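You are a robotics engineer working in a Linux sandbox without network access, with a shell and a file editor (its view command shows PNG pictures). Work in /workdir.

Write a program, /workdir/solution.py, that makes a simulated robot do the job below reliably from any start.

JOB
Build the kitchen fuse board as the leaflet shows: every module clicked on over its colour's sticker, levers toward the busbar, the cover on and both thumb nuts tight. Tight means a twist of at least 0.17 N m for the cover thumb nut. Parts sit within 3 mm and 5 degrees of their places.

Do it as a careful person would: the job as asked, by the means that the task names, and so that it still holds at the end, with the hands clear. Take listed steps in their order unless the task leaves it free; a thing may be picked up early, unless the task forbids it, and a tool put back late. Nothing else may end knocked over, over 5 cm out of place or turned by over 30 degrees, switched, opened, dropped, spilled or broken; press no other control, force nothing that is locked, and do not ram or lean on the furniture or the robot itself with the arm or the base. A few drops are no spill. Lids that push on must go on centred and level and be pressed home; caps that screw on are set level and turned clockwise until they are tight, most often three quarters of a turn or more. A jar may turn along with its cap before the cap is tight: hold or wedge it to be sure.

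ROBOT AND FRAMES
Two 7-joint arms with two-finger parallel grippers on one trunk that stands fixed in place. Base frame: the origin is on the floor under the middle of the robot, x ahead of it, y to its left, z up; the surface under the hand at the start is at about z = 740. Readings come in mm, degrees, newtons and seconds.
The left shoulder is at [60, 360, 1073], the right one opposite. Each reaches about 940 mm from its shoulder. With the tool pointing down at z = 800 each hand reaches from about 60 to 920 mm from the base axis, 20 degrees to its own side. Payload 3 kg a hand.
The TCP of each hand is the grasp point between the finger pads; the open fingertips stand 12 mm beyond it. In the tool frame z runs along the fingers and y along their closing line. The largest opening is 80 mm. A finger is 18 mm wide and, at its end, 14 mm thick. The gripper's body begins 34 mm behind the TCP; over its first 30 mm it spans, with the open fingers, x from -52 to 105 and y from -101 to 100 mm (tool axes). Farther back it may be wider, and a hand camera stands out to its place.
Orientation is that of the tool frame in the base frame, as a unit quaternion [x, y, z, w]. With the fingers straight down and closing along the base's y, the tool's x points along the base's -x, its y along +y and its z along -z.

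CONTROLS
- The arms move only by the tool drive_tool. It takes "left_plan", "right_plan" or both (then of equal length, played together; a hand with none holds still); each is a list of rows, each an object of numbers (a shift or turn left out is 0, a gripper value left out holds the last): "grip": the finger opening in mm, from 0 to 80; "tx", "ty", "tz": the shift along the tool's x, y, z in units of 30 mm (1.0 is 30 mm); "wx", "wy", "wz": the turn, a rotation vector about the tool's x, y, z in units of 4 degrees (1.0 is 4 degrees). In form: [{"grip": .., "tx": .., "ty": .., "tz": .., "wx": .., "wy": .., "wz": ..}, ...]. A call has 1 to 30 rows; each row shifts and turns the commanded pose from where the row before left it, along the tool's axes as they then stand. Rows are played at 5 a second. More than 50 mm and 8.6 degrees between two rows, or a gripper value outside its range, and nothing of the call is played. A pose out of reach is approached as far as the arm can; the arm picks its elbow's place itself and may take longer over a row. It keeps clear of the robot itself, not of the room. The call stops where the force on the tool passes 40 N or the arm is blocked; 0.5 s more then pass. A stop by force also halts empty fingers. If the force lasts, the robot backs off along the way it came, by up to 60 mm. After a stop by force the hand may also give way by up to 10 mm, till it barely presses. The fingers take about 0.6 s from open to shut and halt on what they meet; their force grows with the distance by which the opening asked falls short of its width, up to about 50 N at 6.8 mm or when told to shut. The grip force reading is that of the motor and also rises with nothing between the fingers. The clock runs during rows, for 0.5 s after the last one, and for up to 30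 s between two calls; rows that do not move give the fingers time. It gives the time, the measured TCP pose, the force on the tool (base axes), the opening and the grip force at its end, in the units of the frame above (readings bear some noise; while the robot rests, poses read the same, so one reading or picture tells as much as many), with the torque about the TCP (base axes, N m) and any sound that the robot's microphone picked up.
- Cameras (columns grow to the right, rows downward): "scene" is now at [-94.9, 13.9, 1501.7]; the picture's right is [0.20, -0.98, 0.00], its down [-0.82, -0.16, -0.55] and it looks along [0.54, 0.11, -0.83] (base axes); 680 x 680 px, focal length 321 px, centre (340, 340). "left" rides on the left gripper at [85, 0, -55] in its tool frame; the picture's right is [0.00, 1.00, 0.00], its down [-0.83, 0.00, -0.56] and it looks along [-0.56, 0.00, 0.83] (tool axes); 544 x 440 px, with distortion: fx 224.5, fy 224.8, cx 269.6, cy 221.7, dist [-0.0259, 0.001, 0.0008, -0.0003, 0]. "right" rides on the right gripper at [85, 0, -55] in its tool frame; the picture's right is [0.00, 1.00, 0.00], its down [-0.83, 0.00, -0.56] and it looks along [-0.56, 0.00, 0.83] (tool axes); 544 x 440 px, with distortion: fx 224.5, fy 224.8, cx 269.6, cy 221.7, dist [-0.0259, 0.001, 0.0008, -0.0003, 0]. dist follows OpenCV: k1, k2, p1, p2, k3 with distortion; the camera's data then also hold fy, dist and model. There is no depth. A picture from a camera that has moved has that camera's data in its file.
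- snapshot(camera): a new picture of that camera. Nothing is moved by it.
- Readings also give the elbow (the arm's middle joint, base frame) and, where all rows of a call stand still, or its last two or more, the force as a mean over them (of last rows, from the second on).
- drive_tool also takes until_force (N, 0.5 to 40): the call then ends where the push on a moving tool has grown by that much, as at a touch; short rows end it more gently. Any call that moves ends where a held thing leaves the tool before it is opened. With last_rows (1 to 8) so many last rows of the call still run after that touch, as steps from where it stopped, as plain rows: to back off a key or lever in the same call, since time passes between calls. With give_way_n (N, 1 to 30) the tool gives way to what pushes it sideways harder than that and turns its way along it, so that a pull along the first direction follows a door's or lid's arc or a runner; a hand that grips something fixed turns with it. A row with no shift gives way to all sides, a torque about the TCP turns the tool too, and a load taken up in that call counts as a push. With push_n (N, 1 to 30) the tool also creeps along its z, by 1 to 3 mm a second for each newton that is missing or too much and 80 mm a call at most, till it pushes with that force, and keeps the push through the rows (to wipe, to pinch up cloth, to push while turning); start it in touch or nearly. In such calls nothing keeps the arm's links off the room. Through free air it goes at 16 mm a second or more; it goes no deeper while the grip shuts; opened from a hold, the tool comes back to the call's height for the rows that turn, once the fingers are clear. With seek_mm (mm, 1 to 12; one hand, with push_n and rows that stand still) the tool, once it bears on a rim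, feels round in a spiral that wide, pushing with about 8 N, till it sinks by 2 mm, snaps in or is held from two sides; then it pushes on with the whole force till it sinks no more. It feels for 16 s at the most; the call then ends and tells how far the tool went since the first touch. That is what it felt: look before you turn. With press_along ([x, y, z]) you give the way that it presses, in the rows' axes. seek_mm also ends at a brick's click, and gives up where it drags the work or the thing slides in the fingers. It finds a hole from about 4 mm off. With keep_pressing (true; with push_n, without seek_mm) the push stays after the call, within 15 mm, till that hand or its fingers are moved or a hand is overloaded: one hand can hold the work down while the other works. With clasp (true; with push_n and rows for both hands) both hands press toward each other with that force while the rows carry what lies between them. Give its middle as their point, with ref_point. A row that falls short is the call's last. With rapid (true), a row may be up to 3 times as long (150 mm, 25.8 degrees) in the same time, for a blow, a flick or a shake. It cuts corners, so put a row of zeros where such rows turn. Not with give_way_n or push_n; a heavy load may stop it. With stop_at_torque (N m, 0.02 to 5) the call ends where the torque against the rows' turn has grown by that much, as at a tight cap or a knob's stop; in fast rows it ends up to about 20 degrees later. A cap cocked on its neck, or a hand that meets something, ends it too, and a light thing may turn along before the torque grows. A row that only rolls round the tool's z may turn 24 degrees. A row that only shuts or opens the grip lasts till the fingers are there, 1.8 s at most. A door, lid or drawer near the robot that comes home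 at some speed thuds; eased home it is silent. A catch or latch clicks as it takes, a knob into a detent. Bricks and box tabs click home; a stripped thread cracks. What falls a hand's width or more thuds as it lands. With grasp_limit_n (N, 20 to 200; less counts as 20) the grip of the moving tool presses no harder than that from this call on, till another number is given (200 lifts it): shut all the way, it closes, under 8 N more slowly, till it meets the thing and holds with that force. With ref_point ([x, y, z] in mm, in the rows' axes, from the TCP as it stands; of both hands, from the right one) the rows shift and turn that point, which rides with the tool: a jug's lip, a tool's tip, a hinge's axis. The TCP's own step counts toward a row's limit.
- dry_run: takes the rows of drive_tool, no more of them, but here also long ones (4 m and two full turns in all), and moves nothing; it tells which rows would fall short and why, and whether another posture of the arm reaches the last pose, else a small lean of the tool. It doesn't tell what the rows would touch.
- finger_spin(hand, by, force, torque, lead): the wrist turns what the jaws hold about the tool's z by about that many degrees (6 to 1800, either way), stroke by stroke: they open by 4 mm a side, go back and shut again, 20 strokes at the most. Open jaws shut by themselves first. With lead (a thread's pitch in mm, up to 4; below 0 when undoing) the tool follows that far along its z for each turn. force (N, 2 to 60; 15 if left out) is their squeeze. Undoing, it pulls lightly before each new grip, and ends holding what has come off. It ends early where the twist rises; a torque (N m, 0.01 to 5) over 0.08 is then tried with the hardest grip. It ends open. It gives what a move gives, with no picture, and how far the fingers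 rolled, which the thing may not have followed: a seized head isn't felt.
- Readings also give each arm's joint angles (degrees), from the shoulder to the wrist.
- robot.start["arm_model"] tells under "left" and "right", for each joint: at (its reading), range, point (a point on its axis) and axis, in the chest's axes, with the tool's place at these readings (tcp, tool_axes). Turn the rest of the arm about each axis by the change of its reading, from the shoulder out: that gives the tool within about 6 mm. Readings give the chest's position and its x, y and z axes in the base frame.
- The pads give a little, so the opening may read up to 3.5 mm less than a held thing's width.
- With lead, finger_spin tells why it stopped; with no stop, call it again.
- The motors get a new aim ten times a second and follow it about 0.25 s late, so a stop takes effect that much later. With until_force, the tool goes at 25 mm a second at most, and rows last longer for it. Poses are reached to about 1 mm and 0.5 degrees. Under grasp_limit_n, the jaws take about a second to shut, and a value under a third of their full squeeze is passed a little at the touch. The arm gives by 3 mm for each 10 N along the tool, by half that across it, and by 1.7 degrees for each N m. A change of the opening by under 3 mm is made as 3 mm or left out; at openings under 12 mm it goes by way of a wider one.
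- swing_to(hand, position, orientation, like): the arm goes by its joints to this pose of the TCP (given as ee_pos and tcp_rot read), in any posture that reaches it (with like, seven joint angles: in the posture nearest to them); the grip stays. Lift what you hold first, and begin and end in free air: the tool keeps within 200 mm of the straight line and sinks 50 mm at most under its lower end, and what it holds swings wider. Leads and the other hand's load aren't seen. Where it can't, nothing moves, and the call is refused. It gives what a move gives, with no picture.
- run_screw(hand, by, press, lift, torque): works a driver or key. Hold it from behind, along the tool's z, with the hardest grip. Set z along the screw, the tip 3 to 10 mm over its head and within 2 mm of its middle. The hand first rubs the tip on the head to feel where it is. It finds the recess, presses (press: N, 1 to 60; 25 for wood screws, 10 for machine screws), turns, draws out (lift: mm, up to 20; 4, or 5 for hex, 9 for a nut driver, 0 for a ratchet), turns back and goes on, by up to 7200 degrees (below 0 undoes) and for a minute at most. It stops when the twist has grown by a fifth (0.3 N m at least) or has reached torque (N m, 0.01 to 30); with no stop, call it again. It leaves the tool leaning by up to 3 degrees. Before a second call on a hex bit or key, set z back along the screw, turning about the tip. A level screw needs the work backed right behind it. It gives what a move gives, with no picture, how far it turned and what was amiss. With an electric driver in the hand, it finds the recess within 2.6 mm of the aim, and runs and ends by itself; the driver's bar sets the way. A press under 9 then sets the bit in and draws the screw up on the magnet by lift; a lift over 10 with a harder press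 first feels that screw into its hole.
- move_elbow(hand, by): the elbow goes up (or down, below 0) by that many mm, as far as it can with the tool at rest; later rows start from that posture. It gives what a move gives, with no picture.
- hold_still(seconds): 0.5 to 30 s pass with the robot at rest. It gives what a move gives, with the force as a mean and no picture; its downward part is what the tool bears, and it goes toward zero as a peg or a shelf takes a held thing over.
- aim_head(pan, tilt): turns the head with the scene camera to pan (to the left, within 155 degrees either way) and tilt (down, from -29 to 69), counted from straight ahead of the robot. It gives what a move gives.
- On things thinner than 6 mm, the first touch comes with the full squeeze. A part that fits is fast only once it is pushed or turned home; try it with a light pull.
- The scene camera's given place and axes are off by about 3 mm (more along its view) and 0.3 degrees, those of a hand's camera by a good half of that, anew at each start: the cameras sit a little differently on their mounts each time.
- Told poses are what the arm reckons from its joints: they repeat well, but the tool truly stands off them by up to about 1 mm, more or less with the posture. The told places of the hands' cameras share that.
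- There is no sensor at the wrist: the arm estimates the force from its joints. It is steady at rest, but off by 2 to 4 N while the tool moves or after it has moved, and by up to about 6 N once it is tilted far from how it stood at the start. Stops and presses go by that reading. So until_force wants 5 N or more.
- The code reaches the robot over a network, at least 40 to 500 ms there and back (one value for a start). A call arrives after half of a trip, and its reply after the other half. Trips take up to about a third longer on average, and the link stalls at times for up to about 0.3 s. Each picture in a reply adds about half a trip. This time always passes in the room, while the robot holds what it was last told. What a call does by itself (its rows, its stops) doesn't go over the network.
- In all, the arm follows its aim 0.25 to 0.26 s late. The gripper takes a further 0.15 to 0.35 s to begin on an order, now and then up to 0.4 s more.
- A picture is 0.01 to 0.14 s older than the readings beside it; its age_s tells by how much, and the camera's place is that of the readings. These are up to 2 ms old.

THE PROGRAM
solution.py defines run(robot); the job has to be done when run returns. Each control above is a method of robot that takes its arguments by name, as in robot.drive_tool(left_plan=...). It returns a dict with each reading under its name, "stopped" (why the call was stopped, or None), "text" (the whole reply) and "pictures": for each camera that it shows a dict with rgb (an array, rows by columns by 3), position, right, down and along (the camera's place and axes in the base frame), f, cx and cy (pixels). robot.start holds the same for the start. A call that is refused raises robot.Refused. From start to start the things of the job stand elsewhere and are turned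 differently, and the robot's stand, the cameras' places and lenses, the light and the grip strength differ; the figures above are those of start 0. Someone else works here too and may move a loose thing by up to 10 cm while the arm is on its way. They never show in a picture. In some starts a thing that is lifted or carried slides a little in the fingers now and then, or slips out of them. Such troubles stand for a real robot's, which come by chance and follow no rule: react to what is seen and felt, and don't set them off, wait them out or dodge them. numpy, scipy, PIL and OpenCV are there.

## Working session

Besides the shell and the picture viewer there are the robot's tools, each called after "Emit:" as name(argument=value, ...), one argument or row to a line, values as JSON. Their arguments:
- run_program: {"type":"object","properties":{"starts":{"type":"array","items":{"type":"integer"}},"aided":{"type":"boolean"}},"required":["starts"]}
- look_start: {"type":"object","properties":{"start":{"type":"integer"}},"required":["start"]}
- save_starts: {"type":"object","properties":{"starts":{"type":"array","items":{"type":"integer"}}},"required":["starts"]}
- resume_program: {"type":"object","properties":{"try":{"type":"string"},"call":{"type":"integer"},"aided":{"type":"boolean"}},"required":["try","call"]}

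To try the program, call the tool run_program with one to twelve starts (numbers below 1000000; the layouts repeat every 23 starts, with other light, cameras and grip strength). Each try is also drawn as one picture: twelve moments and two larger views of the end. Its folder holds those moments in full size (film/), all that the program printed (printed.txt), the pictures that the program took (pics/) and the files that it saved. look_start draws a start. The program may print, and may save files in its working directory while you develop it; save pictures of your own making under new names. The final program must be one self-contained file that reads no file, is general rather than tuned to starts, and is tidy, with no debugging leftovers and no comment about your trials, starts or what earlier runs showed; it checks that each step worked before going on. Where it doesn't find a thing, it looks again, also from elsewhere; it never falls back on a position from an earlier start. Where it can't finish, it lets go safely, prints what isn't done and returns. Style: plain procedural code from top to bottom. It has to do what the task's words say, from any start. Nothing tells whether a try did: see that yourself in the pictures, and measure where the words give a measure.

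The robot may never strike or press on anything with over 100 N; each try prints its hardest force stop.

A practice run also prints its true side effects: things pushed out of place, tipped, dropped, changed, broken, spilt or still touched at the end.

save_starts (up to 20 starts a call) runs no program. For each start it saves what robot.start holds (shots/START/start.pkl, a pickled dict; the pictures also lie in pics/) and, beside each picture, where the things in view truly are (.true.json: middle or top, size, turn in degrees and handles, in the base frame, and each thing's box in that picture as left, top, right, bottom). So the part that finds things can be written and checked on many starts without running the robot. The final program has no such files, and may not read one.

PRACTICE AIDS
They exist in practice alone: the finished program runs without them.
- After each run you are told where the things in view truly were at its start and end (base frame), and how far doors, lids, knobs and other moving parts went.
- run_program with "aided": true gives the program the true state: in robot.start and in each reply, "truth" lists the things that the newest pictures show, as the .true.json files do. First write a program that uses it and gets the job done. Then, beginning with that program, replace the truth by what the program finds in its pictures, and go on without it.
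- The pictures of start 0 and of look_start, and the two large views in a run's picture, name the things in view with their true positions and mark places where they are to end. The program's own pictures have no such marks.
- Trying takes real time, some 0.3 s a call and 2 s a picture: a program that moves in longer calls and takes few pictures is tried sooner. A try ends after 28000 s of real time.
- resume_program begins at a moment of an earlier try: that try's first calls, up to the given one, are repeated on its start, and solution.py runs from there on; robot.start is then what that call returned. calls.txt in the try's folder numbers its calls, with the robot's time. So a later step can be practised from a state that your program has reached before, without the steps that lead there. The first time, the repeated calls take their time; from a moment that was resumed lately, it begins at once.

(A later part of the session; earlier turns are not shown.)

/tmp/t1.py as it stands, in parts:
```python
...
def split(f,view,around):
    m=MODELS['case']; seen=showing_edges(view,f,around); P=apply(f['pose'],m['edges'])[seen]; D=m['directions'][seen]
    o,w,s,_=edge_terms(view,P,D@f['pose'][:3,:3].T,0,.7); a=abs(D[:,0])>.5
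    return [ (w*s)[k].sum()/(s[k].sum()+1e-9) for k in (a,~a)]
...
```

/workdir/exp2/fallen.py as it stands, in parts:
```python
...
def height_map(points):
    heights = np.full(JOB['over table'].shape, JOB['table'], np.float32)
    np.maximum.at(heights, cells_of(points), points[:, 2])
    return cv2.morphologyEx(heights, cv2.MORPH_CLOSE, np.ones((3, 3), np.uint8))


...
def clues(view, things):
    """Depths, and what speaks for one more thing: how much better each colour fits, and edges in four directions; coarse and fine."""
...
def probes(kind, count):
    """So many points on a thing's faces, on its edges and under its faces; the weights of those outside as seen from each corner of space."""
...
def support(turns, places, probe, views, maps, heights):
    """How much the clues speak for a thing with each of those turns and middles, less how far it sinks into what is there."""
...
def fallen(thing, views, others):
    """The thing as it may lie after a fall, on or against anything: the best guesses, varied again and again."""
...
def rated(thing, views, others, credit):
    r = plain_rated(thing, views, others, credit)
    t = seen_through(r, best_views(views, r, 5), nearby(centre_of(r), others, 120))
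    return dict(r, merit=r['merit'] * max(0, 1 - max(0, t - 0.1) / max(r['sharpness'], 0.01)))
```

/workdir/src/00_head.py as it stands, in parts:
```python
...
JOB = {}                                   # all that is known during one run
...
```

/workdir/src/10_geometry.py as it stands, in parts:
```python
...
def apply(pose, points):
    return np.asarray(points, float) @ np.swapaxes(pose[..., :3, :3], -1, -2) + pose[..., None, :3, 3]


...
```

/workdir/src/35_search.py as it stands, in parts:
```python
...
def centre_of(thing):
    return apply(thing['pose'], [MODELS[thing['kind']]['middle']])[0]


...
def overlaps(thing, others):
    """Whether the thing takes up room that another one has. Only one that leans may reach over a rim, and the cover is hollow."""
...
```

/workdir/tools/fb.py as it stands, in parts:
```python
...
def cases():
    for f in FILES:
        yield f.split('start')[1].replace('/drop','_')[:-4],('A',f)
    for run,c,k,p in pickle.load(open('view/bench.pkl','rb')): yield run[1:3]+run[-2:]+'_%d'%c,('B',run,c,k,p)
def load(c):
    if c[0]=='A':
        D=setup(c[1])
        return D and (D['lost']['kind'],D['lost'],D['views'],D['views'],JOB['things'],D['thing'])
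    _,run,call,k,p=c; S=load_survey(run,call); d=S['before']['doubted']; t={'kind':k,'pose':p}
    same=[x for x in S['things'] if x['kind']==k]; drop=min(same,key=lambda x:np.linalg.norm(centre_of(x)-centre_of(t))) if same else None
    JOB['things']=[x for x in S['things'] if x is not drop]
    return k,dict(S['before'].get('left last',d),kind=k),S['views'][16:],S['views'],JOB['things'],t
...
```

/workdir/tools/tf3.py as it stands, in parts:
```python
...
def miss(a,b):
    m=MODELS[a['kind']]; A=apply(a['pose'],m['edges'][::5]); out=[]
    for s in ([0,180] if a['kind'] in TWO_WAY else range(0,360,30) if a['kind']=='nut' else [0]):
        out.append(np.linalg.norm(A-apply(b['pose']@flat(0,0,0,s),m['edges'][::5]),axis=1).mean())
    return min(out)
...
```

```bash
cd /workdir && export OMP_NUM_THREADS=1; cat > /tmp/t5.py <<'EOF'
import sys; A=sys.argv[1]; sys.argv=['x','x','1','zzz',"dict()"]
src=open('/workdir/tools/fb.py').read().split('C=[c for')[0]; exec(src)
for name,c in cases():
    if name not in A.split(','): continue
    kind,near,close,views,others,true=load(c); JOB['surveys']=1
    heights = height_map(np.concatenate([JOB['fixtures'], *map(top_points, others)]))
    coarse, fine = ((close, maps, heights) for maps in zip(*(clues(view, others) for view in close)))
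    true=rated(dict(true,match=.3,fallen=True),views,others,1.15)
    R=[true]+fallen(near,close,others); print(name,kind)
    for i,r0 in enumerate(R[:9]):
        r=rated(r0,views,others,1.15); a=(r0['pose'][None,:3,:3],centre_of(r0)[None],probes(kind,100)); loc=np.linalg.inv(JOB['case']['pose'])
        print('   ','TRUE' if not i else 'e%3.0f'%miss(r,true),apply(loc,[centre_of(r0)])[0].round().astype(int),(loc@r0['pose'])[:3,2].round(1),'coarse %.2f fine %.2f nosink %.2f'%(support(*a,*coarse)[0],support(*a,*fine)[0],support(*a,fine[0],fine[1],heights*0)[0]),'m%.2f col %.2f sharp %.2f'%(r['merit'],r['colour'],r['sharpness']),'OVER' if overlaps(r,others) else '')
EOF
python /tmp/t5.py 4082_1152,4082_1225 > /tmp/o0.txt 2>&1 & python /tmp/t5.py 29_0976 > /tmp/o1.txt 2>&1; wait; cat /tmp/o0.txt /tmp/o1.txt
```

```text
4082_1152 end stop
    TRUE [117   2  23] [-0.1  0.   1. ] coarse 0.14 fine 0.19 nosink 0.19 m0.26 col 0.87 sharp 0.55 
    e 52 [111  52  19] [ 0.5 -0.   0.9] coarse 0.19 fine 0.21 nosink 0.21 m0.02 col 0.38 sharp 0.37 
    e 31 [118   3  30] [ 0.   0.6 -0.8] coarse 0.19 fine 0.18 nosink 0.18 m0.11 col 0.83 sharp 0.27 
    e  7 [111   0  25] [0.3 0.1 1. ] coarse 0.16 fine 0.17 nosink 0.17 m0.15 col 0.77 sharp 0.35 
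    e 36 [111  19  32] [-0.3 -0.6 -0.7] coarse 0.20 fine 0.18 nosink 0.18 m0.01 col 0.66 sharp 0.26 
    e 32 [116   0  33] [ 0.1 -0.7 -0.8] coarse 0.18 fine 0.17 nosink 0.17 m0.12 col 0.78 sharp 0.30 
    e 69 [97 62 28] [-0.  -1.  -0.3] coarse 0.18 fine 0.16 nosink 0.16 m0.02 col 0.48 sharp 0.33 
    e 64 [97 59 28] [0.  1.  0.3] coarse 0.18 fine 0.16 nosink 0.16 m0.03 col 0.48 sharp 0.36 
    e 40 [113 -21  28] [-0.3  0.2 -0.9] coarse 0.15 fine 0.14 nosink 0.14 m0.08 col 0.59 sharp 0.27 
4082_1225 end stop
    TRUE [117   2  24] [-0. -0.  1.] coarse 0.09 fine 0.12 nosink 0.12 m0.25 col 0.84 sharp 0.47 
    e 63 [101  58  20] [ 1.  0. -0.] coarse 0.17 fine 0.15 nosink 0.15 m0.01 col 0.45 sharp 0.30 
    e 67 [97 60 27] [ 0.  -0.9 -0.4] coarse 0.18 fine 0.16 nosink 0.16 m0.04 col 0.48 sharp 0.30 
    e 30 [115   1  23] [-0. -0. -1.] coarse 0.14 fine 0.14 nosink 0.14 m0.15 col 0.83 sharp 0.31 
    e 36 [113   3  48] [ 0.4 -0.1 -0.9] coarse 0.15 fine 0.16 nosink 0.16 m0.09 col 0.77 sharp 0.26 
    e  5 [113   1  26] [0.2 0.1 1. ] coarse 0.14 fine 0.14 nosink 0.14 m0.18 col 0.81 sharp 0.36 
    e 65 [97 57 31] [-0.   1.  -0.3] coarse 0.16 fine 0.15 nosink 0.15 m0.06 col 0.49 sharp 0.33 
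    e 36 [106  17  29] [-0.1 -0.  -1. ] coarse 0.13 fine 0.13 nosink 0.13 m0.08 col 0.60 sharp 0.28 
    e 99 [ 55 -70  21] [ 0.   0.2 -1. ] coarse 0.19 fine 0.15 nosink 0.15 m0.10 col 0.73 sharp 0.27 
29_0976 end stop
    TRUE [-114    0   24] [-0.3  0.   1. ] coarse 0.10 fine 0.11 nosink 0.12 m0.13 col 0.56 sharp 0.40 
    e 62 [-97 -58  25] [ 0.  -0.8  0.6] coarse 0.19 fine 0.18 nosink 0.18 m0.11 col 0.81 sharp 0.28 
    e 69 [-90 -56  25] [-0.  -0.5 -0.8] coarse 0.22 fine 0.16 nosink 0.16 m0.03 col 0.71 sharp 0.22 
    e 72 [-96 -63  24] [ 0.   0.8 -0.6] coarse 0.19 fine 0.16 nosink 0.16 m0.03 col 0.82 sharp 0.24 
    e 35 [-115  -17   28] [ 0.3  0.2 -0.9] coarse 0.12 fine 0.11 nosink 0.11 m0.08 col 0.55 sharp 0.28 
    e 59 [-114  -51   21] [ 0.3 -0.1 -1. ] coarse 0.15 fine 0.12 nosink 0.12 m0.07 col 0.71 sharp 0.26 
    e 82 [-73 -69  29] [0.6 0.2 0.8] coarse 0.19 fine 0.13 nosink 0.13 m0.00 col 0.56 sharp 0.19 
    e 32 [-110   -2   37] [-0.2 -0.3 -0.9] coarse 0.14 fine 0.10 nosink 0.10 m0.03 col 0.40 sharp 0.22 
    e 35 [-115   17   27] [ 0.3 -0.2 -0.9] coarse 0.12 fine 0.09 nosink 0.09 m0.05 col 0.39 sharp 0.30 
```

```bash
cd /workdir; ls; wc -l src/* exp2/fallen.py; cat build.sh; cat tools/fb2.sh
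```

```text
__pycache__
build.sh
exp
exp2
pics
runs
shots
solution.py
src
src_bak1
src_bak2
src_bak3
src_bak4
src_bak5
src_bak6
src_bak7
start0
tools
view
    70 src/00_head.py
    39 src/10_geometry.py
   177 src/20_models.py
   167 src/30_vision.py
   308 src/35_search.py
   122 src/37_fallen.py
   199 src/40_arm.py
   122 src/50_obstacles.py
   311 src/60_plan.py
   141 src/70_survey.py
   107 src/80_handle.py
   287 src/85_insert.py
    73 src/90_run.py
   157 exp2/fallen.py
  2280 total
#!/bin/bash
# ./build.sh [exp files]   dev build;  RES=runs/x/stateNNNN.pkl ./build.sh ... embeds a state;  ./build.sh final
cd /workdir
if [ "$1" = final ]; then cat src/*.py | python tools/strip.py > solution.py
else cat src/*.py exp/dev.py > solution.py; for f in "$@"; do cat exp/$f.py >> solution.py; done
  if [ -n "$RES" ]; then python -c "import base64,zlib;print('RESUME =',base64.b64encode(zlib.compress(open('$RES','rb').read())))" >> solution.py; fi
fi
python -m py_compile solution.py; python -m pyflakes solution.py 2>/dev/null
#!/bin/bash
# fb2.sh SEEDS SET variant... : two variants at a time
cd /workdir; export OMP_NUM_THREADS=1; s=$1; set=$2; shift 2
printf '%s\n' "$@" | xargs -d '\n' -P2 -I{} python tools/fb.py x $s $set "{}" 2>&1 | cut -c1-${W:-520}
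```

```bash
cd /workdir; cat exp2/fallen.py
```

```text
# ---------------------------------------------------------------- finding a thing that has fallen, however it lies

def cells_of(points):
    """Row and column indices into maps of the table."""
    cells = np.clip((points[..., :2] - AREA[0]) / CELL + 0.5, 0, np.array(JOB['over table'].shape[::-1]) - 1).astype(np.int32)
    return cells[..., 1], cells[..., 0]


def height_map(points):
    heights = np.full(JOB['over table'].shape, JOB['table'], np.float32)
    np.maximum.at(heights, cells_of(points), points[:, 2])
    return cv2.morphologyEx(heights, cv2.MORPH_CLOSE, np.ones((3, 3), np.uint8))


def foreseen(view, things):
    """The depth and the colour (-1: unknown) that each pixel of the halved picture has if only those things are there."""
    rows, columns = np.indices((BODY_ROW // 2, view['image'].shape[1] // 2)).reshape(2, -1) * 2 + 0.5
    rays = np.c_[(np.c_[columns, rows] - view['centre']) / view['focal'], 0 * rows + 1] @ view['camera'][:3, :3].T
    eye, inland = view['camera'][:3, 3], cv2.erode(JOB['over table'], np.ones((9, 9), np.uint8), borderValue=0)
    depths = (JOB['table'] - eye[2]) / np.minimum(rays[:, 2], -0.01)
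    paints = np.where(inland[cells_of(eye + depths[:, None] * rays)], 0, -1)
    for thing in things:
        model, start, ways = MODELS[thing['kind']], apply(np.linalg.inv(thing['pose']), [eye]), rays @ thing['pose'][:3, :3]
        near = np.flatnonzero(crosses(start, ways, bounds(model['boxes']), np.inf))
        enter, leave = passage(start, ways[near], model['boxes'])
        enter[enter >= leave] = np.inf
        nearer = enter.min(1) < depths[near]
        depths[near[nearer]], paints[near[nearer]] = enter.min(1)[nearer], model['colours'][enter.argmin(1)][nearer]
    tops = cv2.dilate(height_map(JOB['fixtures']), np.ones((5, 5), np.uint8))
    for share in np.linspace(0.3, 0.99, 24):
        points = eye + share * depths[:, None] * rays
        paints[tops[cells_of(points)] > points[:, 2]] = -1
    return depths.reshape(BODY_ROW // 2, -1) * (open_pixels(view)[:BODY_ROW:2, ::2] > 0), paints.reshape(BODY_ROW // 2, -1)


def clues(view, things):
    """Depths, and what speaks for one more thing: how much better each colour fits, and edges in four directions; coarse and fine."""
    depths, paints = foreseen(view, things)
    likeness = cv2.resize(memberships(view)[:BODY_ROW], depths.shape[::-1]) / np.float32(255)
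    likeness[..., 1] = likeness[..., 1:3].max(2)
    explained = (cv2.dilate(np.uint8(paints[..., None] == np.arange(len(COLOURS))), np.ones((2, 2), np.uint8)) * likeness).max(2)
    across, down = (slopes[:BODY_ROW] for slopes in gradients(view))
    slopes = np.dstack([np.linalg.norm(down * np.cos(turn) - across * np.sin(turn), axis=2) for turn in np.radians([0, 45, 90, 135])])
    edges = cv2.resize(np.float32(slopes / (slopes + 10)), depths.shape[::-1])
    values = np.dstack([likeness - np.maximum(explained, 0.25)[..., None] - 0.5 * edges.max(2, keepdims=True), 2 * edges - np.roll(edges, 2, 2) - 0.2])
    values[paints < 0] = np.minimum(values[paints < 0], 0)
    coarse = cv2.GaussianBlur(values, (0, 0), 1.5) + np.float32(0.1) * (paints >= 0)[..., None]
    return [(np.pad(depths, 1), np.pad(layers, ((1, 1), (1, 1), (0, 0)))) for layers in (coarse, values)]


def probes(kind, count):
    """So many points on a thing's faces, on its edges and under its faces; the weights of those outside as seen from each corner of space."""
    model, random = MODELS[kind], np.random.default_rng(0)
    shares = np.bincount(model['paints'])[model['paints']] ** -0.5 * ((kind != 'cover') | (model['normals'][:, 2] >= 0))
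    faces, edges = random.choice(len(shares), count, p=shares / shares.sum()), random.permutation(len(model['edges']))[:count]
    points = np.concatenate([model['faces'][faces], model['edges'][edges]])
    shown = [~crosses(points, way, grown(model['boxes'], -0.1), np.inf) for way in corners(np.array([[-1, -1.1, -1.2], [1, 1.1, 1.2]]))]
    inside = np.clip(points[:count] - 3 * model['normals'][faces], *grown(bounds(model['boxes']), -3)[0])
    return np.concatenate([points, inside]) - model['middle'], model['paints'][faces], model['directions'][edges], np.array(shown) / np.float32(count)


def support(turns, places, probe, views, maps, heights):
    """How much the clues speak for a thing with each of those turns and middles, less how far it sinks into what is there."""
    offsets, paints, directions, weights = probe
    points, inside = np.split(np.float32(offsets @ np.swapaxes(turns, 1, 2) + places[:, None]), [weights.shape[1]], 1)
    ways, total = np.float32(directions @ np.swapaxes(turns, 1, 2)), 0
    for view, (depths, values) in zip(views, maps):
        eye, axes = np.float32(view['camera'][:3, 3]), np.float32(view['camera'][:3, :3])
        local, along = (points - eye) @ axes, ways @ axes
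        depth = np.maximum(local[..., 2], 1)
        x, y = local[..., 0] / depth, local[..., 1] / depth
        slant = np.arctan2(along[..., 1] - y[:, len(paints):] * along[..., 2], along[..., 0] - x[:, len(paints):] * along[..., 2])
        layers = np.c_[np.tile(paints, (len(turns), 1)), len(COLOURS) + np.int32(slant * 4 / np.pi + 4.5) % 4]
        column, row = (np.int32(np.clip((ray * view['focal'] + middle) / 2 + 1.25, 0, size - 1))
                       for ray, middle, size in zip((x, y), view['centre'], depths.shape[::-1]))
        pixels, corner = row * depths.shape[1] + column, (((eye - places)[:, None] @ turns)[:, 0] > 0) @ (1, 2, 4)
        total += (values.take(pixels * values.shape[2] + layers) * (depth < depths.take(pixels) + 2) * weights[corner]).sum(1)
    return total / len(views) - 0.3 * np.clip(heights[cells_of(inside)] - inside[..., 2], 0, 8).mean(1)


def first_guesses(thing, scene, random, count):
    """Turns and middles that put the thing near its last place, roughly on one of its sides, where its main colour shows."""
    model, near = MODELS[thing['kind']], centre_of(thing)
    places = np.append(near[:2], 0) + random.uniform((-220, -220, 4), (220, 220, 50), (150000, 3))
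    places[:, 2] += scene[-1][cells_of(places)]
    ball = 4 * np.r_[np.eye(3), -np.eye(3), np.eye(3) / 2], np.full(6, np.bincount(model['paints']).argmax()), np.zeros((0, 3)), np.full((8, 6), 1 / 6)
    scores = support(np.tile(np.eye(3), (len(places), 1, 1)), places, ball, *scene) + random.gumbel(0, 0.05, len(places)) - X.get('p0', 2.5) * unlikely(places, near)
    rests = Rotation.from_rotvec(random.choice(UPRIGHT if thing['kind'] == 'cover' else UPRIGHT + SIDES + ENDS + TOP, count), degrees=True)
    tilts = Rotation.from_rotvec(random.normal(size=(count, 3)) * random.uniform(0, 40, (count, 1)), degrees=True)
    yaws = yaw_pitch(level(thing))[0] + random.uniform(0, 360, (count, 1)) * (random.random((count, 1)) > X.get('al', 0.4))
    turns = (Rotation.from_euler('z', yaws, degrees=True) * tilts * rests).as_matrix()
    offsets = (turns @ (random.choice(model['faces'], count) - model['middle'])[..., None])[..., 0]
    return turns, random.choice(places[np.argsort(-scores)[:1500]], count) - offsets * (0.9 if thing['kind'] == 'cover' else 0.4)


def unlikely(places, near):
    """What speaks against a fallen thing's being at those places: it seldom gets far or stays high up."""
    return X.get('prior', 0.04) / 100 * np.linalg.norm(places[:, :2] - near[:2], axis=1) + X.get('low', 0.1) / 100 * (places[:, 2] - JOB['table'])


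def fittest(scores, places, count):
    """So many of the best guesses, and not all of them from one place."""
    cells = np.int32(places[:, :2] / 25) @ (1, 100)
    order = np.lexsort((-scores, cells))
    rivals = np.arange(len(order)) - np.searchsorted(cells[order], cells[order])
    return order[np.argsort(X.get('niche', 0.3) * rivals / count - scores[order])[:count]]


def fallen(thing, views, others):
    """The thing as it may lie after a fall, on or against anything: the best guesses, varied again and again."""
    kind, near, random = thing['kind'], centre_of(thing), np.random.default_rng(JOB['surveys'])
    model, heights = MODELS[kind], height_map(np.concatenate([JOB['fixtures'], *map(top_points, others)]))
    coarse, fine = ((views, maps, heights) for maps in zip(*(clues(view, others) for view in views)))
    turns, places = first_guesses(thing, coarse, random, 50000)
    scores, size = support(turns, places, probes(kind, 30), *coarse), (model['radius'] / 50) ** 0.5
    for stage, count in enumerate((1200, 900, 600, 450, 300, 200, 140, 110, 80, 60, 40, 30)):
        best, tries = fittest(scores - unlikely(places, near), places, count), 12000 // count
        steps = random.normal(size=(count, tries, 6)) * random.uniform(0.2, 1.3, (count, tries, 1)) * 0.87 ** stage
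        steps[:, 0], turns = 0, np.repeat(turns[best, None], tries, 1)
        if stage > 5:
            turns[:, 1::4] = turns[:, 1::4] @ random.choice(Rotation.create_group('O').as_matrix(), turns[:, 1::4].shape[:2])
        turns = Rotation.from_rotvec(14 / size * steps[..., 3:].reshape(-1, 3), degrees=True).as_matrix() @ turns.reshape(-1, 3, 3)
        places = (places[best, None] + 6 * size * steps[..., :3]).reshape(-1, 3)
        scores = support(turns, places, probes(kind, 100 if stage > 5 else 40), *(fine if stage > 5 else coarse))
        best = (scores - unlikely(places, near)).reshape(count, -1).argmax(1) + tries * np.arange(count)
        turns, places, scores = turns[best], places[best], scores[best]
    things = []
    for k in np.argsort(unlikely(places, near) - scores):
        pose = frame(places[k], rotation_vector(turns[k])) @ frame(-model['middle'])
        if kind == 'nut':  # being round, it may as well have its x level
            pose = pose @ flat(0, 0, 0, np.degrees(np.arctan2(-pose[2, 0], pose[2, 1])))
        if scores[k] > max(0.05, scores.max() - 0.12) and all(np.abs(pose - other['pose'])[:3].max() > 15 for other in things):
            things.append({'kind': kind, 'pose': pose, 'match': np.clip(2 * scores[k], 0.3, 1), 'fallen': True})
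    note('fallen', kind, [(centre_of(t).round(), round(float(t['match']) / 2, 2)) for t in things[:4]], 'best %.2f' % scores.max())  #dev
    return things[:X.get('n', 12)]


def seen_through(thing, views, others):
    """How clearly the views show edges of the others that the thing would have to hide (0 to 1)."""
    found, sought = 0, 20
    for view, other in ((view, other) for view in views for other in others):
        points, model = apply(other['pose'], MODELS[other['kind']]['edges']), MODELS[other['kind']]
        local = apply(np.linalg.inv(thing['pose']), np.r_[points, [view['camera'][:3, 3]]])
        hidden = np.flatnonzero(crosses(local[:-1], local[-1] - local[:-1], grown(MODELS[thing['kind']]['boxes'], -1.5)))
        hidden = hidden[in_sight(view, points[hidden], others)]
        if len(hidden):
            _, weights, shares, _ = edge_terms(view, points[hidden], model['directions'][hidden] @ other['pose'][:3, :3].T, 0, 0.7)
            found, sought = found + weights @ shares, sought + shares.sum()
    return found / sought


plain_rated = rated
def rated(thing, views, others, credit):
    r = plain_rated(thing, views, others, credit)
    t = seen_through(r, best_views(views, r, 5), nearby(centre_of(r), others, 120))
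    return dict(r, merit=r['merit'] * max(0, 1 - max(0, t - 0.1) / max(r['sharpness'], 0.01)))
```

```bash
cd /workdir; cat src/00_head.py src/10_geometry.py src/30_vision.py src/70_survey.py
```

```text
"""Builds the kitchen fuse board in the leaflet's order."""
from functools import lru_cache

import cv2
import numpy as np
from scipy.spatial.transform import Rotation

JOB = {}                                   # all that is known during one run
MODELS = {}
GRASPS = {}
SIDE = {'left': 1, 'right': -1}
SHOULDER = (60.0, 360.0, 1073.0)
STRETCH = 717                              # the farthest that a wrist gets from its shoulder
EASY_LOW = np.array([-150, -90, -150, 30, -150, -25, -209.0])
EASY_HIGH = np.array([150, 95, 150, 168, 150, 170, 119.0])
CAMERA_AT, CAMERA_LEAN = (85.2, 0.0, -55.4), -34.2
COLOURS = ('table', 'white', 'grey', 'dark', 'red', 'yellow', 'orange', 'pink', 'purple', 'blue', 'green')

# Places in the case: x along the rail from the red end, y from the busbar toward the notches.
RAIL = (('red', -81, 2), ('yellow', -45, 2), ('dark', -18, 1), ('purple', 0, 1), ('blue', 18, 1), ('orange', 36, 1),
        ('pink', 54, 1), ('green', 72, 1), ('white', 90, 1))
SOCKETS = {'earth bar': (-45.0, 57.8), 'neutral bar': (45.0, 57.8)}
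BUSBAR = (10.0, -53.0)
CASE = (125, 80)                           # half its length and width
GROMMET, COVER, NUT = 22.8, 28, 16         # their heights
MODULE_TOP = 72                            # over the table, once on the rail
STUDS = ((-104.0, 56.0), (104.0, -56.0))

FINGERTIP = 12                             # beyond the TCP
BODY_ROW = 380                             # below this row of its picture the hand hides the view
FINGER_EDGES = (((9.05, 1.5, 9.53), (9.05, 13.2, 9.53)), ((9.05, 9.15, 8), (9.05, 9.15, -4.1)),
                ((9.05, 14.21, 8), (9.05, 14.21, -4.1)), ((7.5, 8.02, -5.63), (-5, 8.02, -5.63)),
                ((-8.07, 1.5, -5.63), (-8.07, 6.1, -5.63)), ((9.05, 3, -5.63), (9.05, 8.1, -5.63)),
                ((9.05, 17.02, -8), (10, 24, -20)))

# Log colour ratios (red over green, blue over green) of the paints, against white.
HUES = {'red': (1.1, -0.05), 'yellow': (0.22, -1.1), 'orange': (0.7, -0.55), 'pink': (0.62, 0.3), 'purple': (0.55, 1.0),
        'blue': (-0.5, 0.8), 'green': (-0.8, -0.62)}
WARMTH = (0.72, -0.69)                     # the way in which sunlight shifts them
CELL, LAYER, LAYERS = 2.5, 4.0, 22         # the grid in which things are searched
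UPRIGHT, SIDES, ENDS, TOP = [(0, 0, 0)], [(0, 90, 0), (0, -90, 0)], [(90, 0, 0), (-90, 0, 0)], [(0, 180, 0)]
ON_TEETH = (-69.5, 0, 0)                   # the busbar's teeth prop it up on that side
LEANS = (0.2, 0.37, 0.53, 0.68, 0.84)      # how far over a thing may have fallen before a neighbour caught it
TWO_WAY = ('grommet', 'end stop', 'white module', 'earth bar', 'neutral bar')   # the same when turned end for end
SEARCH_ORDER = (('case', 'cover'),
                ('busbar', 'earth bar', 'neutral bar', *(colour + ' module' for colour in HUES)),
                ('dark module', 'white module', 'end stop'), ('nut', 'grommet'))
LEAST_MERIT, SURE_MERIT = 0.035, 0.11
AREA = (120, -600), (1080, 600)            # the part of the room that is searched
FARTHEST = 950                             # no hand gets at a thing that is farther ahead
TALLEST = 300                              # nothing on the table is taken to be higher
LEAFLET_SLOPE = 1.8                        # the leaflet leans back, which the views from above cannot tell
MARGINS = (12, 7, 4, 2.5, 1.5, 0.6)        # the steps in which clearance is measured
SPARE, SKIM = 2.3, 1.0                     # the fingertips' least height over the table: as a rule, and for what lies low
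UPRIGHT_PITCHES = (0, 7, -7, 15, -15, 27, -27, 37, -37, 48, -45, 58)
LYING_PITCHES = (0, 8, -8, 16, -16, 25, -25, -30, -35, 38, 50, 55)
LET_GO = {'grommet': 8, 'cover': 31}       # how far above its seat the fingers may have to leave a thing
RELEASE = 4                                # by how much they open there

# Where the left hand stands for each survey picture (x, y, yaw, pitch); the right hand stands 400 mm to its right.
SURVEY = ((330, 300, 0, 20), (330, 100, 0, 20), (500, 100, 0, 34), (500, 300, 0, 34), (620, 300, 180, 34), (620, 100, 180, 34),
          (800, 100, 180, 34), (800, 300, 180, 34))
SURVEY_HEIGHT = 1050
PARK = (380, 460, 1330)
# How far above its seat a thing begins to enter it.
ENTRY = {'grommet': 23, 'busbar': 11, 'earth bar': 8, 'neutral bar': 8, 'cover': 29, 'nut': 14}
HOVER = 85                                 # from this height over its seat a thing is lined up
GAP = 1.2                                  # by so much more it keeps off its neighbour on the rail until it snaps on
PRESS = 45                                 # N
TWIST = 0.45                               # N m as the arm reckons it, which leaves well over the 0.17 asked for

# ---------------------------------------------------------------- poses (4 x 4, mm and degrees)

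def frame(at=(0, 0, 0), turn=(0, 0, 0)):
    """Pose from a place and a rotation vector."""
    pose = np.eye(4)
    pose[:3, :3] = Rotation.from_rotvec(turn, degrees=True).as_matrix()
    pose[:3, 3] = at
    return pose


def flat(x, y, z, yaw=0.0):
    return frame((x, y, z), (0, 0, yaw))


def raised(pose, dz):
    return frame((0, 0, dz)) @ pose


def apply(pose, points):
    return np.asarray(points, float) @ np.swapaxes(pose[..., :3, :3], -1, -2) + pose[..., None, :3, 3]


def rotation_vector(pose):
    return Rotation.from_matrix(pose[..., :3, :3]).as_rotvec(degrees=True)


def wrap(angle):
    return (angle + 180.0) % 360.0 - 180.0


def hand_pose(at, yaw, pitch=0.0):
    """Tool pointing down, closing line level. A positive pitch lifts the camera's side."""
    return flat(*at, yaw) @ frame(turn=(0, 180 + pitch, 0))


def yaw_pitch(tool):
    yaw = np.degrees(np.arctan2(-tool[..., 0, 1], tool[..., 1, 1]))
    return yaw, np.degrees(np.arctan2(tool[..., 2, 0], -tool[..., 2, 2]))

# ---------------------------------------------------------------- pictures and fitting models to them

def project(view, points):
    """Pixel places and depths."""
    local = (points - view['camera'][:3, 3]) @ view['camera'][:3, :3]
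    depth = np.maximum(local[..., 2:], 1.0)
    return local[..., :2] / depth * view['focal'] + view['centre'], depth[..., 0]


def sample(image, pixels, method=cv2.INTER_LINEAR):
    """Image values at a rows x columns array of pixel places."""
    return cv2.remap(image, pixels.astype(np.float32), None, method, borderMode=cv2.BORDER_REPLICATE)


def make_view(picture, hand, tcp, gap):
    """An undistorted picture with the poses of its camera and of the tool that carries it."""
    focal, centre = picture['f'], np.array([picture['cx'], picture['cy']]) - 0.5
    lens = np.array([[focal, 0, centre[0]], [0, picture.get('fy', focal), centre[1]], [0, 0, 1]])
    maps = cv2.initUndistortRectifyMap(lens, np.array(picture.get('dist', np.zeros(5))), None,
                                       np.array([[focal, 0, centre[0]], [0, focal, centre[1]], [0, 0, 1]]),
                                       picture['rgb'].shape[1::-1], cv2.CV_32FC1)
    axes = Rotation.from_matrix(np.array([picture[axis] for axis in ('right', 'down', 'along')]).T).as_matrix()
    tool = frame(tcp)
    tool[:3, :3] = axes @ JOB['mounts'][hand][:3, :3].T
    return {'image': cv2.remap(np.ascontiguousarray(picture['rgb']), *maps, cv2.INTER_CUBIC), 'focal': focal, 'centre': centre,
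            'hand': hand, 'gap': gap, 'tool': tool, 'camera': tool @ JOB['mounts'][hand]}


def edge_offsets(view, pixels, normals, blur):
    """How far along its normal the picture's edge lies from each pixel place, and how sure that is (0 to 1)."""
    if 'smooth' not in view:
        view['smooth'] = cv2.GaussianBlur(255 * (view['image'] / np.float32(255)) ** 0.75, (0, 0), 0.5).astype(np.float16)
    steps = np.arange(-int(2.5 * blur + 2), int(2.5 * blur + 2) + 0.1, 0.5)
    across = pixels[:, None] + steps[:, None] * normals[:, None]
    smooth = view['smooth'].astype(np.float32)
    profile = sum(sample(smooth, across + aside * normals[:, None, ::-1] * [1, -1], cv2.INTER_CUBIC) for aside in (-1, 0, 1)) / 3
    slope = np.linalg.norm(profile[:, 2:] - profile[:, :-2], axis=2)
    before, peak, after = slope[:, :-2], slope[:, 1:-1], slope[:, 2:]
    strength = np.where((peak > before) & (peak >= after) & (peak > 4), peak / (peak + 18), 0)
    place = steps[2:-2] + np.clip(0.25 * (before - after) / np.minimum(before - 2 * peak + after, -1e-6), -0.5, 0.5)
    weight = strength * np.exp(-0.5 * (place / blur) ** 2)
    return (weight * place).sum(1) / (weight.sum(1) + 1e-9), weight.max(1)


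def in_sight(view, points, things):
    """Which points the camera sees past the hand and the given things."""
    pixels, depth = project(view, points)
    eye = view['camera'][:3, 3]
    seen = (depth > 25) & (pixels > 5).all(1) & (pixels < [view['image'].shape[1] - 6, BODY_ROW]).all(1)
    screens = [(view['tool'], grown(finger_boxes(view['gap']), 1.2))]
    screens += [(thing['pose'], grown(MODELS[thing['kind']]['boxes'], -0.1)) for thing in things]
    for pose, boxes in screens:
        inward = np.linalg.inv(pose)
        local = apply(inward, points)
        rays = apply(inward, [eye]) - local
        near = np.flatnonzero(seen & crosses(local, rays, bounds(boxes)))
        seen[near] = ~crosses(local[near], rays[near], boxes)
    return seen


def showing_edges(view, thing, others):
    """The edges that a picture can show: of black things only the outline."""
    model = MODELS[thing['kind']]
    seen = in_sight(view, apply(thing['pose'], model['edges']), [thing, *others])
    if thing['kind'] in ('grommet', 'nut'):
        eye = apply(np.linalg.inv(thing['pose']), [view['camera'][:3, 3]])
        brass = (thing['kind'] == 'nut') & (np.hypot(*model['edges'][:, :2].T) < 6)
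        seen &= brass | ~crosses(model['edges'], model['edges'] - eye, grown(model['boxes'], -0.4))
    return seen


def edge_terms(view, points, directions, centre, blur):
    """Offsets of the picture's edges, their weights, and how the model's edges move with a shift or a turn about centre."""
    pixels, depth = project(view, points)
    along = project(view, points + 0.1 * directions)[0] - pixels
    length = np.linalg.norm(along, axis=1, keepdims=True) + 1e-9
    normals = along[:, ::-1] * [1, -1] / length
    offsets, weights = edge_offsets(view, pixels, normals, blur)
    gradient = np.c_[normals * view['focal'], -((pixels - view['centre']) * normals).sum(1)] / depth[:, None] @ view['camera'][:3, :3].T
    return offsets, weights, np.minimum(1, length[:, 0] * 15), np.c_[gradient, np.radians(np.cross(points - centre, gradient))]


def fit(thing, views, freedom, others=(), blurs=(3, 2, 1.5, 1, 0.7, 0.7), axes=np.eye(3)):
    """The thing with its pose drawn onto the edges in the views. freedom: expected shifts and turns, along and about axes."""
    model, pose = MODELS[thing['kind']], thing['pose']
    centre = apply(pose, [model['middle']])[0]
    basis = np.kron(np.eye(2), axes) * freedom
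    change, normal, sharpness = np.zeros(6), np.eye(6), 0.0
    for count, blur in enumerate(blurs):
        points, directions = apply(pose, model['edges']), model['directions'] @ pose[:3, :3].T
        if count % 3 == 0:
            sights = [showing_edges(view, dict(thing, pose=pose), others) for view in views]
        normal, pull, found, sought = np.eye(6), -change, 0.0, 1e-9
        for view, seen in zip(views, sights):
            if seen.sum() > 4:
                offsets, weights, shares, rates = edge_terms(view, points[seen], directions[seen], centre, blur)
                found, sought = found + weights @ shares, sought + shares.sum()
                rates = rates @ basis
                weighted = rates.T * weights * shares / max(blur, 0.7) ** 2
                normal, pull = normal + weighted @ rates, pull + weighted @ offsets
        change = change + np.linalg.solve(normal, pull)
        step = basis @ change
        pose = frame(centre + step[:3], step[3:]) @ frame(-centre) @ thing['pose']
        sharpness = found / sought
    return dict(thing, pose=pose, sharpness=sharpness, samples=sought, doubt=np.sqrt(np.diag(np.linalg.inv(normal))) * freedom)


def gradients(view):
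    smooth = cv2.GaussianBlur(255 * (view['image'] / np.float32(255)) ** 0.75, (0, 0), 0.8)
    return [cv2.Sobel(smooth, -1, *order) / 8 for order in ((1, 0), (0, 1))]


def edge_support(view, points, directions, moves):
    """For each of the moves (poses in the base frame), how well the moved edges lie on edges of the picture (0 to 1)."""
    across, down = gradients(view)
    tensor = np.dstack([(across * across).sum(2), 2 * (across * down).sum(2), (down * down).sum(2)])
    along = project(view, points + 0.1 * directions)[0] - project(view, points)[0]
    length = np.linalg.norm(along, axis=1) + 1e-9
    x, y = along[:, 1] / length, -along[:, 0] / length
    shares, support = np.minimum(1, 15 * length), []
    for first in range(0, len(moves), 1000):
        values = sample(tensor, project(view, apply(moves[first:first + 1000], points))[0])
        slope = np.sqrt(np.maximum((values * np.float32(np.c_[x * x, x * y, y * y])).sum(2), 0))
        support.append(slope / (slope + 10) @ shares / shares.sum())
    return np.concatenate(support)


def likely_poses(thing, view, others, axes, spans, count):
    """Poses from which to fit a thing that may have moved. spans: the shifts and turns to try, along and about the axes."""
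    model, seen = MODELS[thing['kind']], showing_edges(view, thing, others)
    if seen.sum() < 10:
        return []
    seen = np.flatnonzero(seen)[::seen.sum() // 200 + 1]
    steps = np.stack(np.meshgrid(*spans, indexing='ij'), -1).reshape(-1, 6)
    moves, centre = np.tile(np.eye(4), (len(steps), 1, 1)), centre_of(thing)
    moves[:, :3, :3] = Rotation.from_rotvec(steps[:, 3:] @ axes.T, degrees=True).as_matrix()
    moves[:, :3, 3] = centre + steps[:, :3] @ axes.T - moves[:, :3, :3] @ centre
    support = edge_support(view, apply(thing['pose'], model['edges'][seen]), model['directions'][seen] @ thing['pose'][:3, :3].T, moves)
    steps[:, 3:] *= np.radians(model['radius'])
    poses = []
    for _ in range(count):
        best = support.argmax()
        poses.append(moves[best] @ thing['pose'])
        support[np.linalg.norm(steps - steps[best], axis=1) < 3] = 0
    return poses


def calibrate(view):
    """How the camera really sits on the hand, from the open fingers' edges in its picture."""
    share = np.linspace(0, 1, 10)[:, None]
    ends = np.array(FINGER_EDGES, float) + [0, view['gap'] / 2, 0]
    ends = np.concatenate([ends, ends * [1, -1, 1]])
    points = apply(view['tool'], (ends[:, :1] * (1 - share) + ends[:, 1:] * share).reshape(-1, 3))
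    directions = np.repeat(ends[:, 1] - ends[:, 0], 10, 0) @ view['tool'][:3, :3].T
    directions /= np.linalg.norm(directions, axis=1, keepdims=True)
    grey = cv2.GaussianBlur(view['image'].astype(np.float32).mean(2), (0, 0), 1)
    slopes = np.dstack([cv2.Sobel(grey, -1, 0, 1), -cv2.Sobel(grey, -1, 1, 0)]) / 8
    along = project(view, points + 0.1 * directions)[0] - project(view, points)[0]
    shifts = np.stack(np.meshgrid(*[np.arange(-7, 7.1, 0.7)] * 3), -1).reshape(-1, 3)
    slope = abs((sample(slopes, project(view, points + shifts[:, None])[0]) * along).sum(2)) / np.linalg.norm(along, axis=1)
    shift = shifts[(slope / (slope + 8)).mean(1).argmax()]
    for blur in (1.5, 1, 1, 0.7, 0.7):
        offsets, weights, _, rates = edge_terms(view, points + shift, directions, 0, blur)
        weighted = rates[:, :3].T * weights
        shift = shift + np.linalg.solve(weighted @ rates[:, :3] + 0.1 * np.eye(3), weighted @ offsets)
    return -shift @ view['tool'][:3, :3]

# ---------------------------------------------------------------- looking round and getting about

def look(hand):
    picture = JOB['robot'].snapshot(camera=hand)['pictures'][hand]
    log_look(picture, hand)  #dev
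    return make_view(picture, hand, JOB['reply'][hand + '_ee_pos'], opening(hand))


def standing():
    """All known things but the one in the hand."""
    return others_than(JOB['load']) if JOB['load'] else JOB['things']


def way_is_clear(hand, start, end, points):
    """Whether hand, arm and load miss everything while the joints go from start to end."""
    joints, load = np.linspace(start, end, int(abs(end - start).max() / 4) + 2), JOB['load']
    for angles, tool in zip(joints, raised(forward(hand, joints)[0], -10)):
        if load:
            pose, boxes = tool @ np.linalg.inv(load['grasp']), MODELS[load['kind']]['boxes']
            if over_table(pose, boxes) < 12 or clearance(pose, boxes, points) < 12:
                return False
        if over_table(tool, body_boxes()) < 30 or hand_clearance(tool, opening(hand), points) < 12 or arm_clearance(hand, angles, points) < 0:
            return False
    return True


def load_gone():
    return bool(JOB['load']) and abs(opening(JOB['hand']) - JOB['load']['opening']) > 2.5


def rise(hand, goal, least):
    """Goes up until the way to above the goal is clear; gives the pose there and its joint angles."""
    points, lifts = obstacles(standing()), np.arange(0, 361, 30)
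    ends, end_spare = inverse(hand, np.array([raised(goal, lift) for lift in lifts]))
    for _ in range(4):
        here = tool_now(hand)
        starts, start_spare = inverse(hand, np.array([raised(here, lift) for lift in lifts]))
        starts[0], start_spare[0] = joints_now(hand), 1
        pairs = sorted(((a, b) for a in np.flatnonzero(start_spare > 0) for b in np.flatnonzero(end_spare > 0)), key=sum)
        clear = (pair for pair in pairs if lifts[pair[1]] >= least and way_is_clear(hand, starts[pair[0]], ends[pair[1]], points))
        first, last = next(clear, pairs[-1] if pairs else (0, 0))
        note('travel', hand, goal[:3, 3], np.round(yaw_pitch(goal)), 'lifts', lifts[first], lifts[last], 'HIGHEST' if not pairs or (first, last) == pairs[-1] else '')  #dev
        if first == 0 or not move(hand, raised(here, lifts[first])):
            break
    return raised(goal, lifts[last]), ends[last]


def travel(hand, goal):
    """Up, across, and down to the goal, on a higher way if one is barred; True if the tool got there."""
    for retry in range(3):
        above, joints = rise(hand, goal, 60 * retry)
        if not load_gone() and swing(hand, above, joints, straight=retry == 1):
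            return move(hand, goal)
        if load_gone():
            break
        move(hand, raised(tool_now(hand), 60))
    return False


def park(hand):
    goal = hand_pose((PARK[0], SIDE[hand] * PARK[1], PARK[2]), 0)
    if np.linalg.norm(tool_now(hand)[:3, 3] - goal[:3, 3]) > 30:
        travel(hand, goal)


def use(hand):
    """Gets the other arm out of the way."""
    park('left' if hand == 'right' else 'right')
    JOB['hand'] = hand


def survey_poses(x, y, yaw, pitch):
    """Each survey looks from slightly different places."""
    x, y = x + 20 * np.cos(2.4 * JOB['surveys']) - 20, y + 45 * np.sin(2.4 * JOB['surveys'])
    return {hand: hand_pose((x, y - 400 * (hand == 'right'), SURVEY_HEIGHT), yaw, pitch) for hand in SIDE}


def survey_pictures():
    """Pictures of the whole table from both hands."""
    if JOB['surveys']:
        for hand in sorted(SIDE, key=lambda hand: hand != JOB['hand']):
            travel(hand, survey_poses(*SURVEY[0])[hand])
    else:
        move_both({hand: raised(tool_now(hand), max(0, SURVEY_HEIGHT - tool_now(hand)[2, 3])) for hand in SIDE})
    call('drive_tool', left_plan=[{'grip': 80.0}], right_plan=[{'grip': 80.0}])
    views = []
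    for station in SURVEY:
        move_both(survey_poses(*station))
        views += [look(hand) for hand in SIDE]
    JOB['surveys'] += 1
    return views


def close_pictures(place):
    """Pictures from low over that place, from as many sides as an arm gets to."""
    points, centre = obstacles(JOB['things']), np.append(place[:2], JOB['table'] + 65)
    tools = np.array([hand_pose(centre, yaw, pitch) @ frame((0, 0, -130)) for yaw in range(0, 360, 30) for pitch in (0, 25, -25, 45)])
    roomy = np.array([hand_clearance(raised(tool, -10), 80, points) >= 12 for tool in tools])
    usable = {hand: tools[roomy & (reach(hand, tools, points) > 8)] for hand in SIDE}
    hand = max(SIDE, key=lambda hand: len(usable[hand]))
    if not len(usable[hand]):
        return []
    eyes = (usable[hand] @ JOB['mounts'][hand])[:, :3, 3] - centre
    wishes = [apply(flat(0, 0, 0, 45 * k), [(-140, 0, 130) if k % 2 else (-80, 0, 180)]) for k in range(8)]
    chosen = dict.fromkeys(np.linalg.norm(eyes - wish, axis=1).argmin() for wish in wishes)
    use(hand)
    set_grip(hand, 80)
    return [look(hand) for index in chosen if travel(hand, usable[hand][index])]


def learn_cameras(views):
    for hand in SIDE:
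        own = [view for view in views if view['hand'] == hand]
        JOB['mounts'][hand] = frame(np.median([calibrate(view) for view in own], 0)) @ JOB['mounts'][hand]
        for view in own:
            view['camera'] = view['tool'] @ JOB['mounts'][hand]
        balance(hand, views)


def survey(doubted=None):
    """Finds the case, the parts that are still to go in, and all else that is in the way. Looks again if one is missing."""
    kinds = ['case'] + [kind for kind, _ in JOB['to do']]
    close = close_pictures(centre_of(doubted)) if doubted else []
    for _ in range(2):
        views = survey_pictures() + close
        if not JOB['tints']:
            learn_cameras(views)
        volume = colour_volume(views, *AREA)
        JOB['over table'] = table_outline(volume)
        trusted = [thing for thing in JOB['things'] if thing is not doubted]
        if close:
            trusted += fallen(doubted['kind'], centre_of(doubted), close, [thing for thing in trusted if thing['merit'] > SURE_MERIT])
        found = search(volume, views, kinds, trusted)
        JOB['things'] = [dict(thing, number=number) for number, thing in enumerate(found)]
        JOB['case'] = next((thing for thing in JOB['things'] if thing['kind'] == 'case'), None)
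        JOB['strangers'] = strangers(views, found, JOB['over table'])
        log_survey(views)  #dev
        if sum(thing['merit'] > SURE_MERIT for thing in found) == len(kinds):
            break
    JOB.setdefault('fixtures', JOB['strangers'])
```

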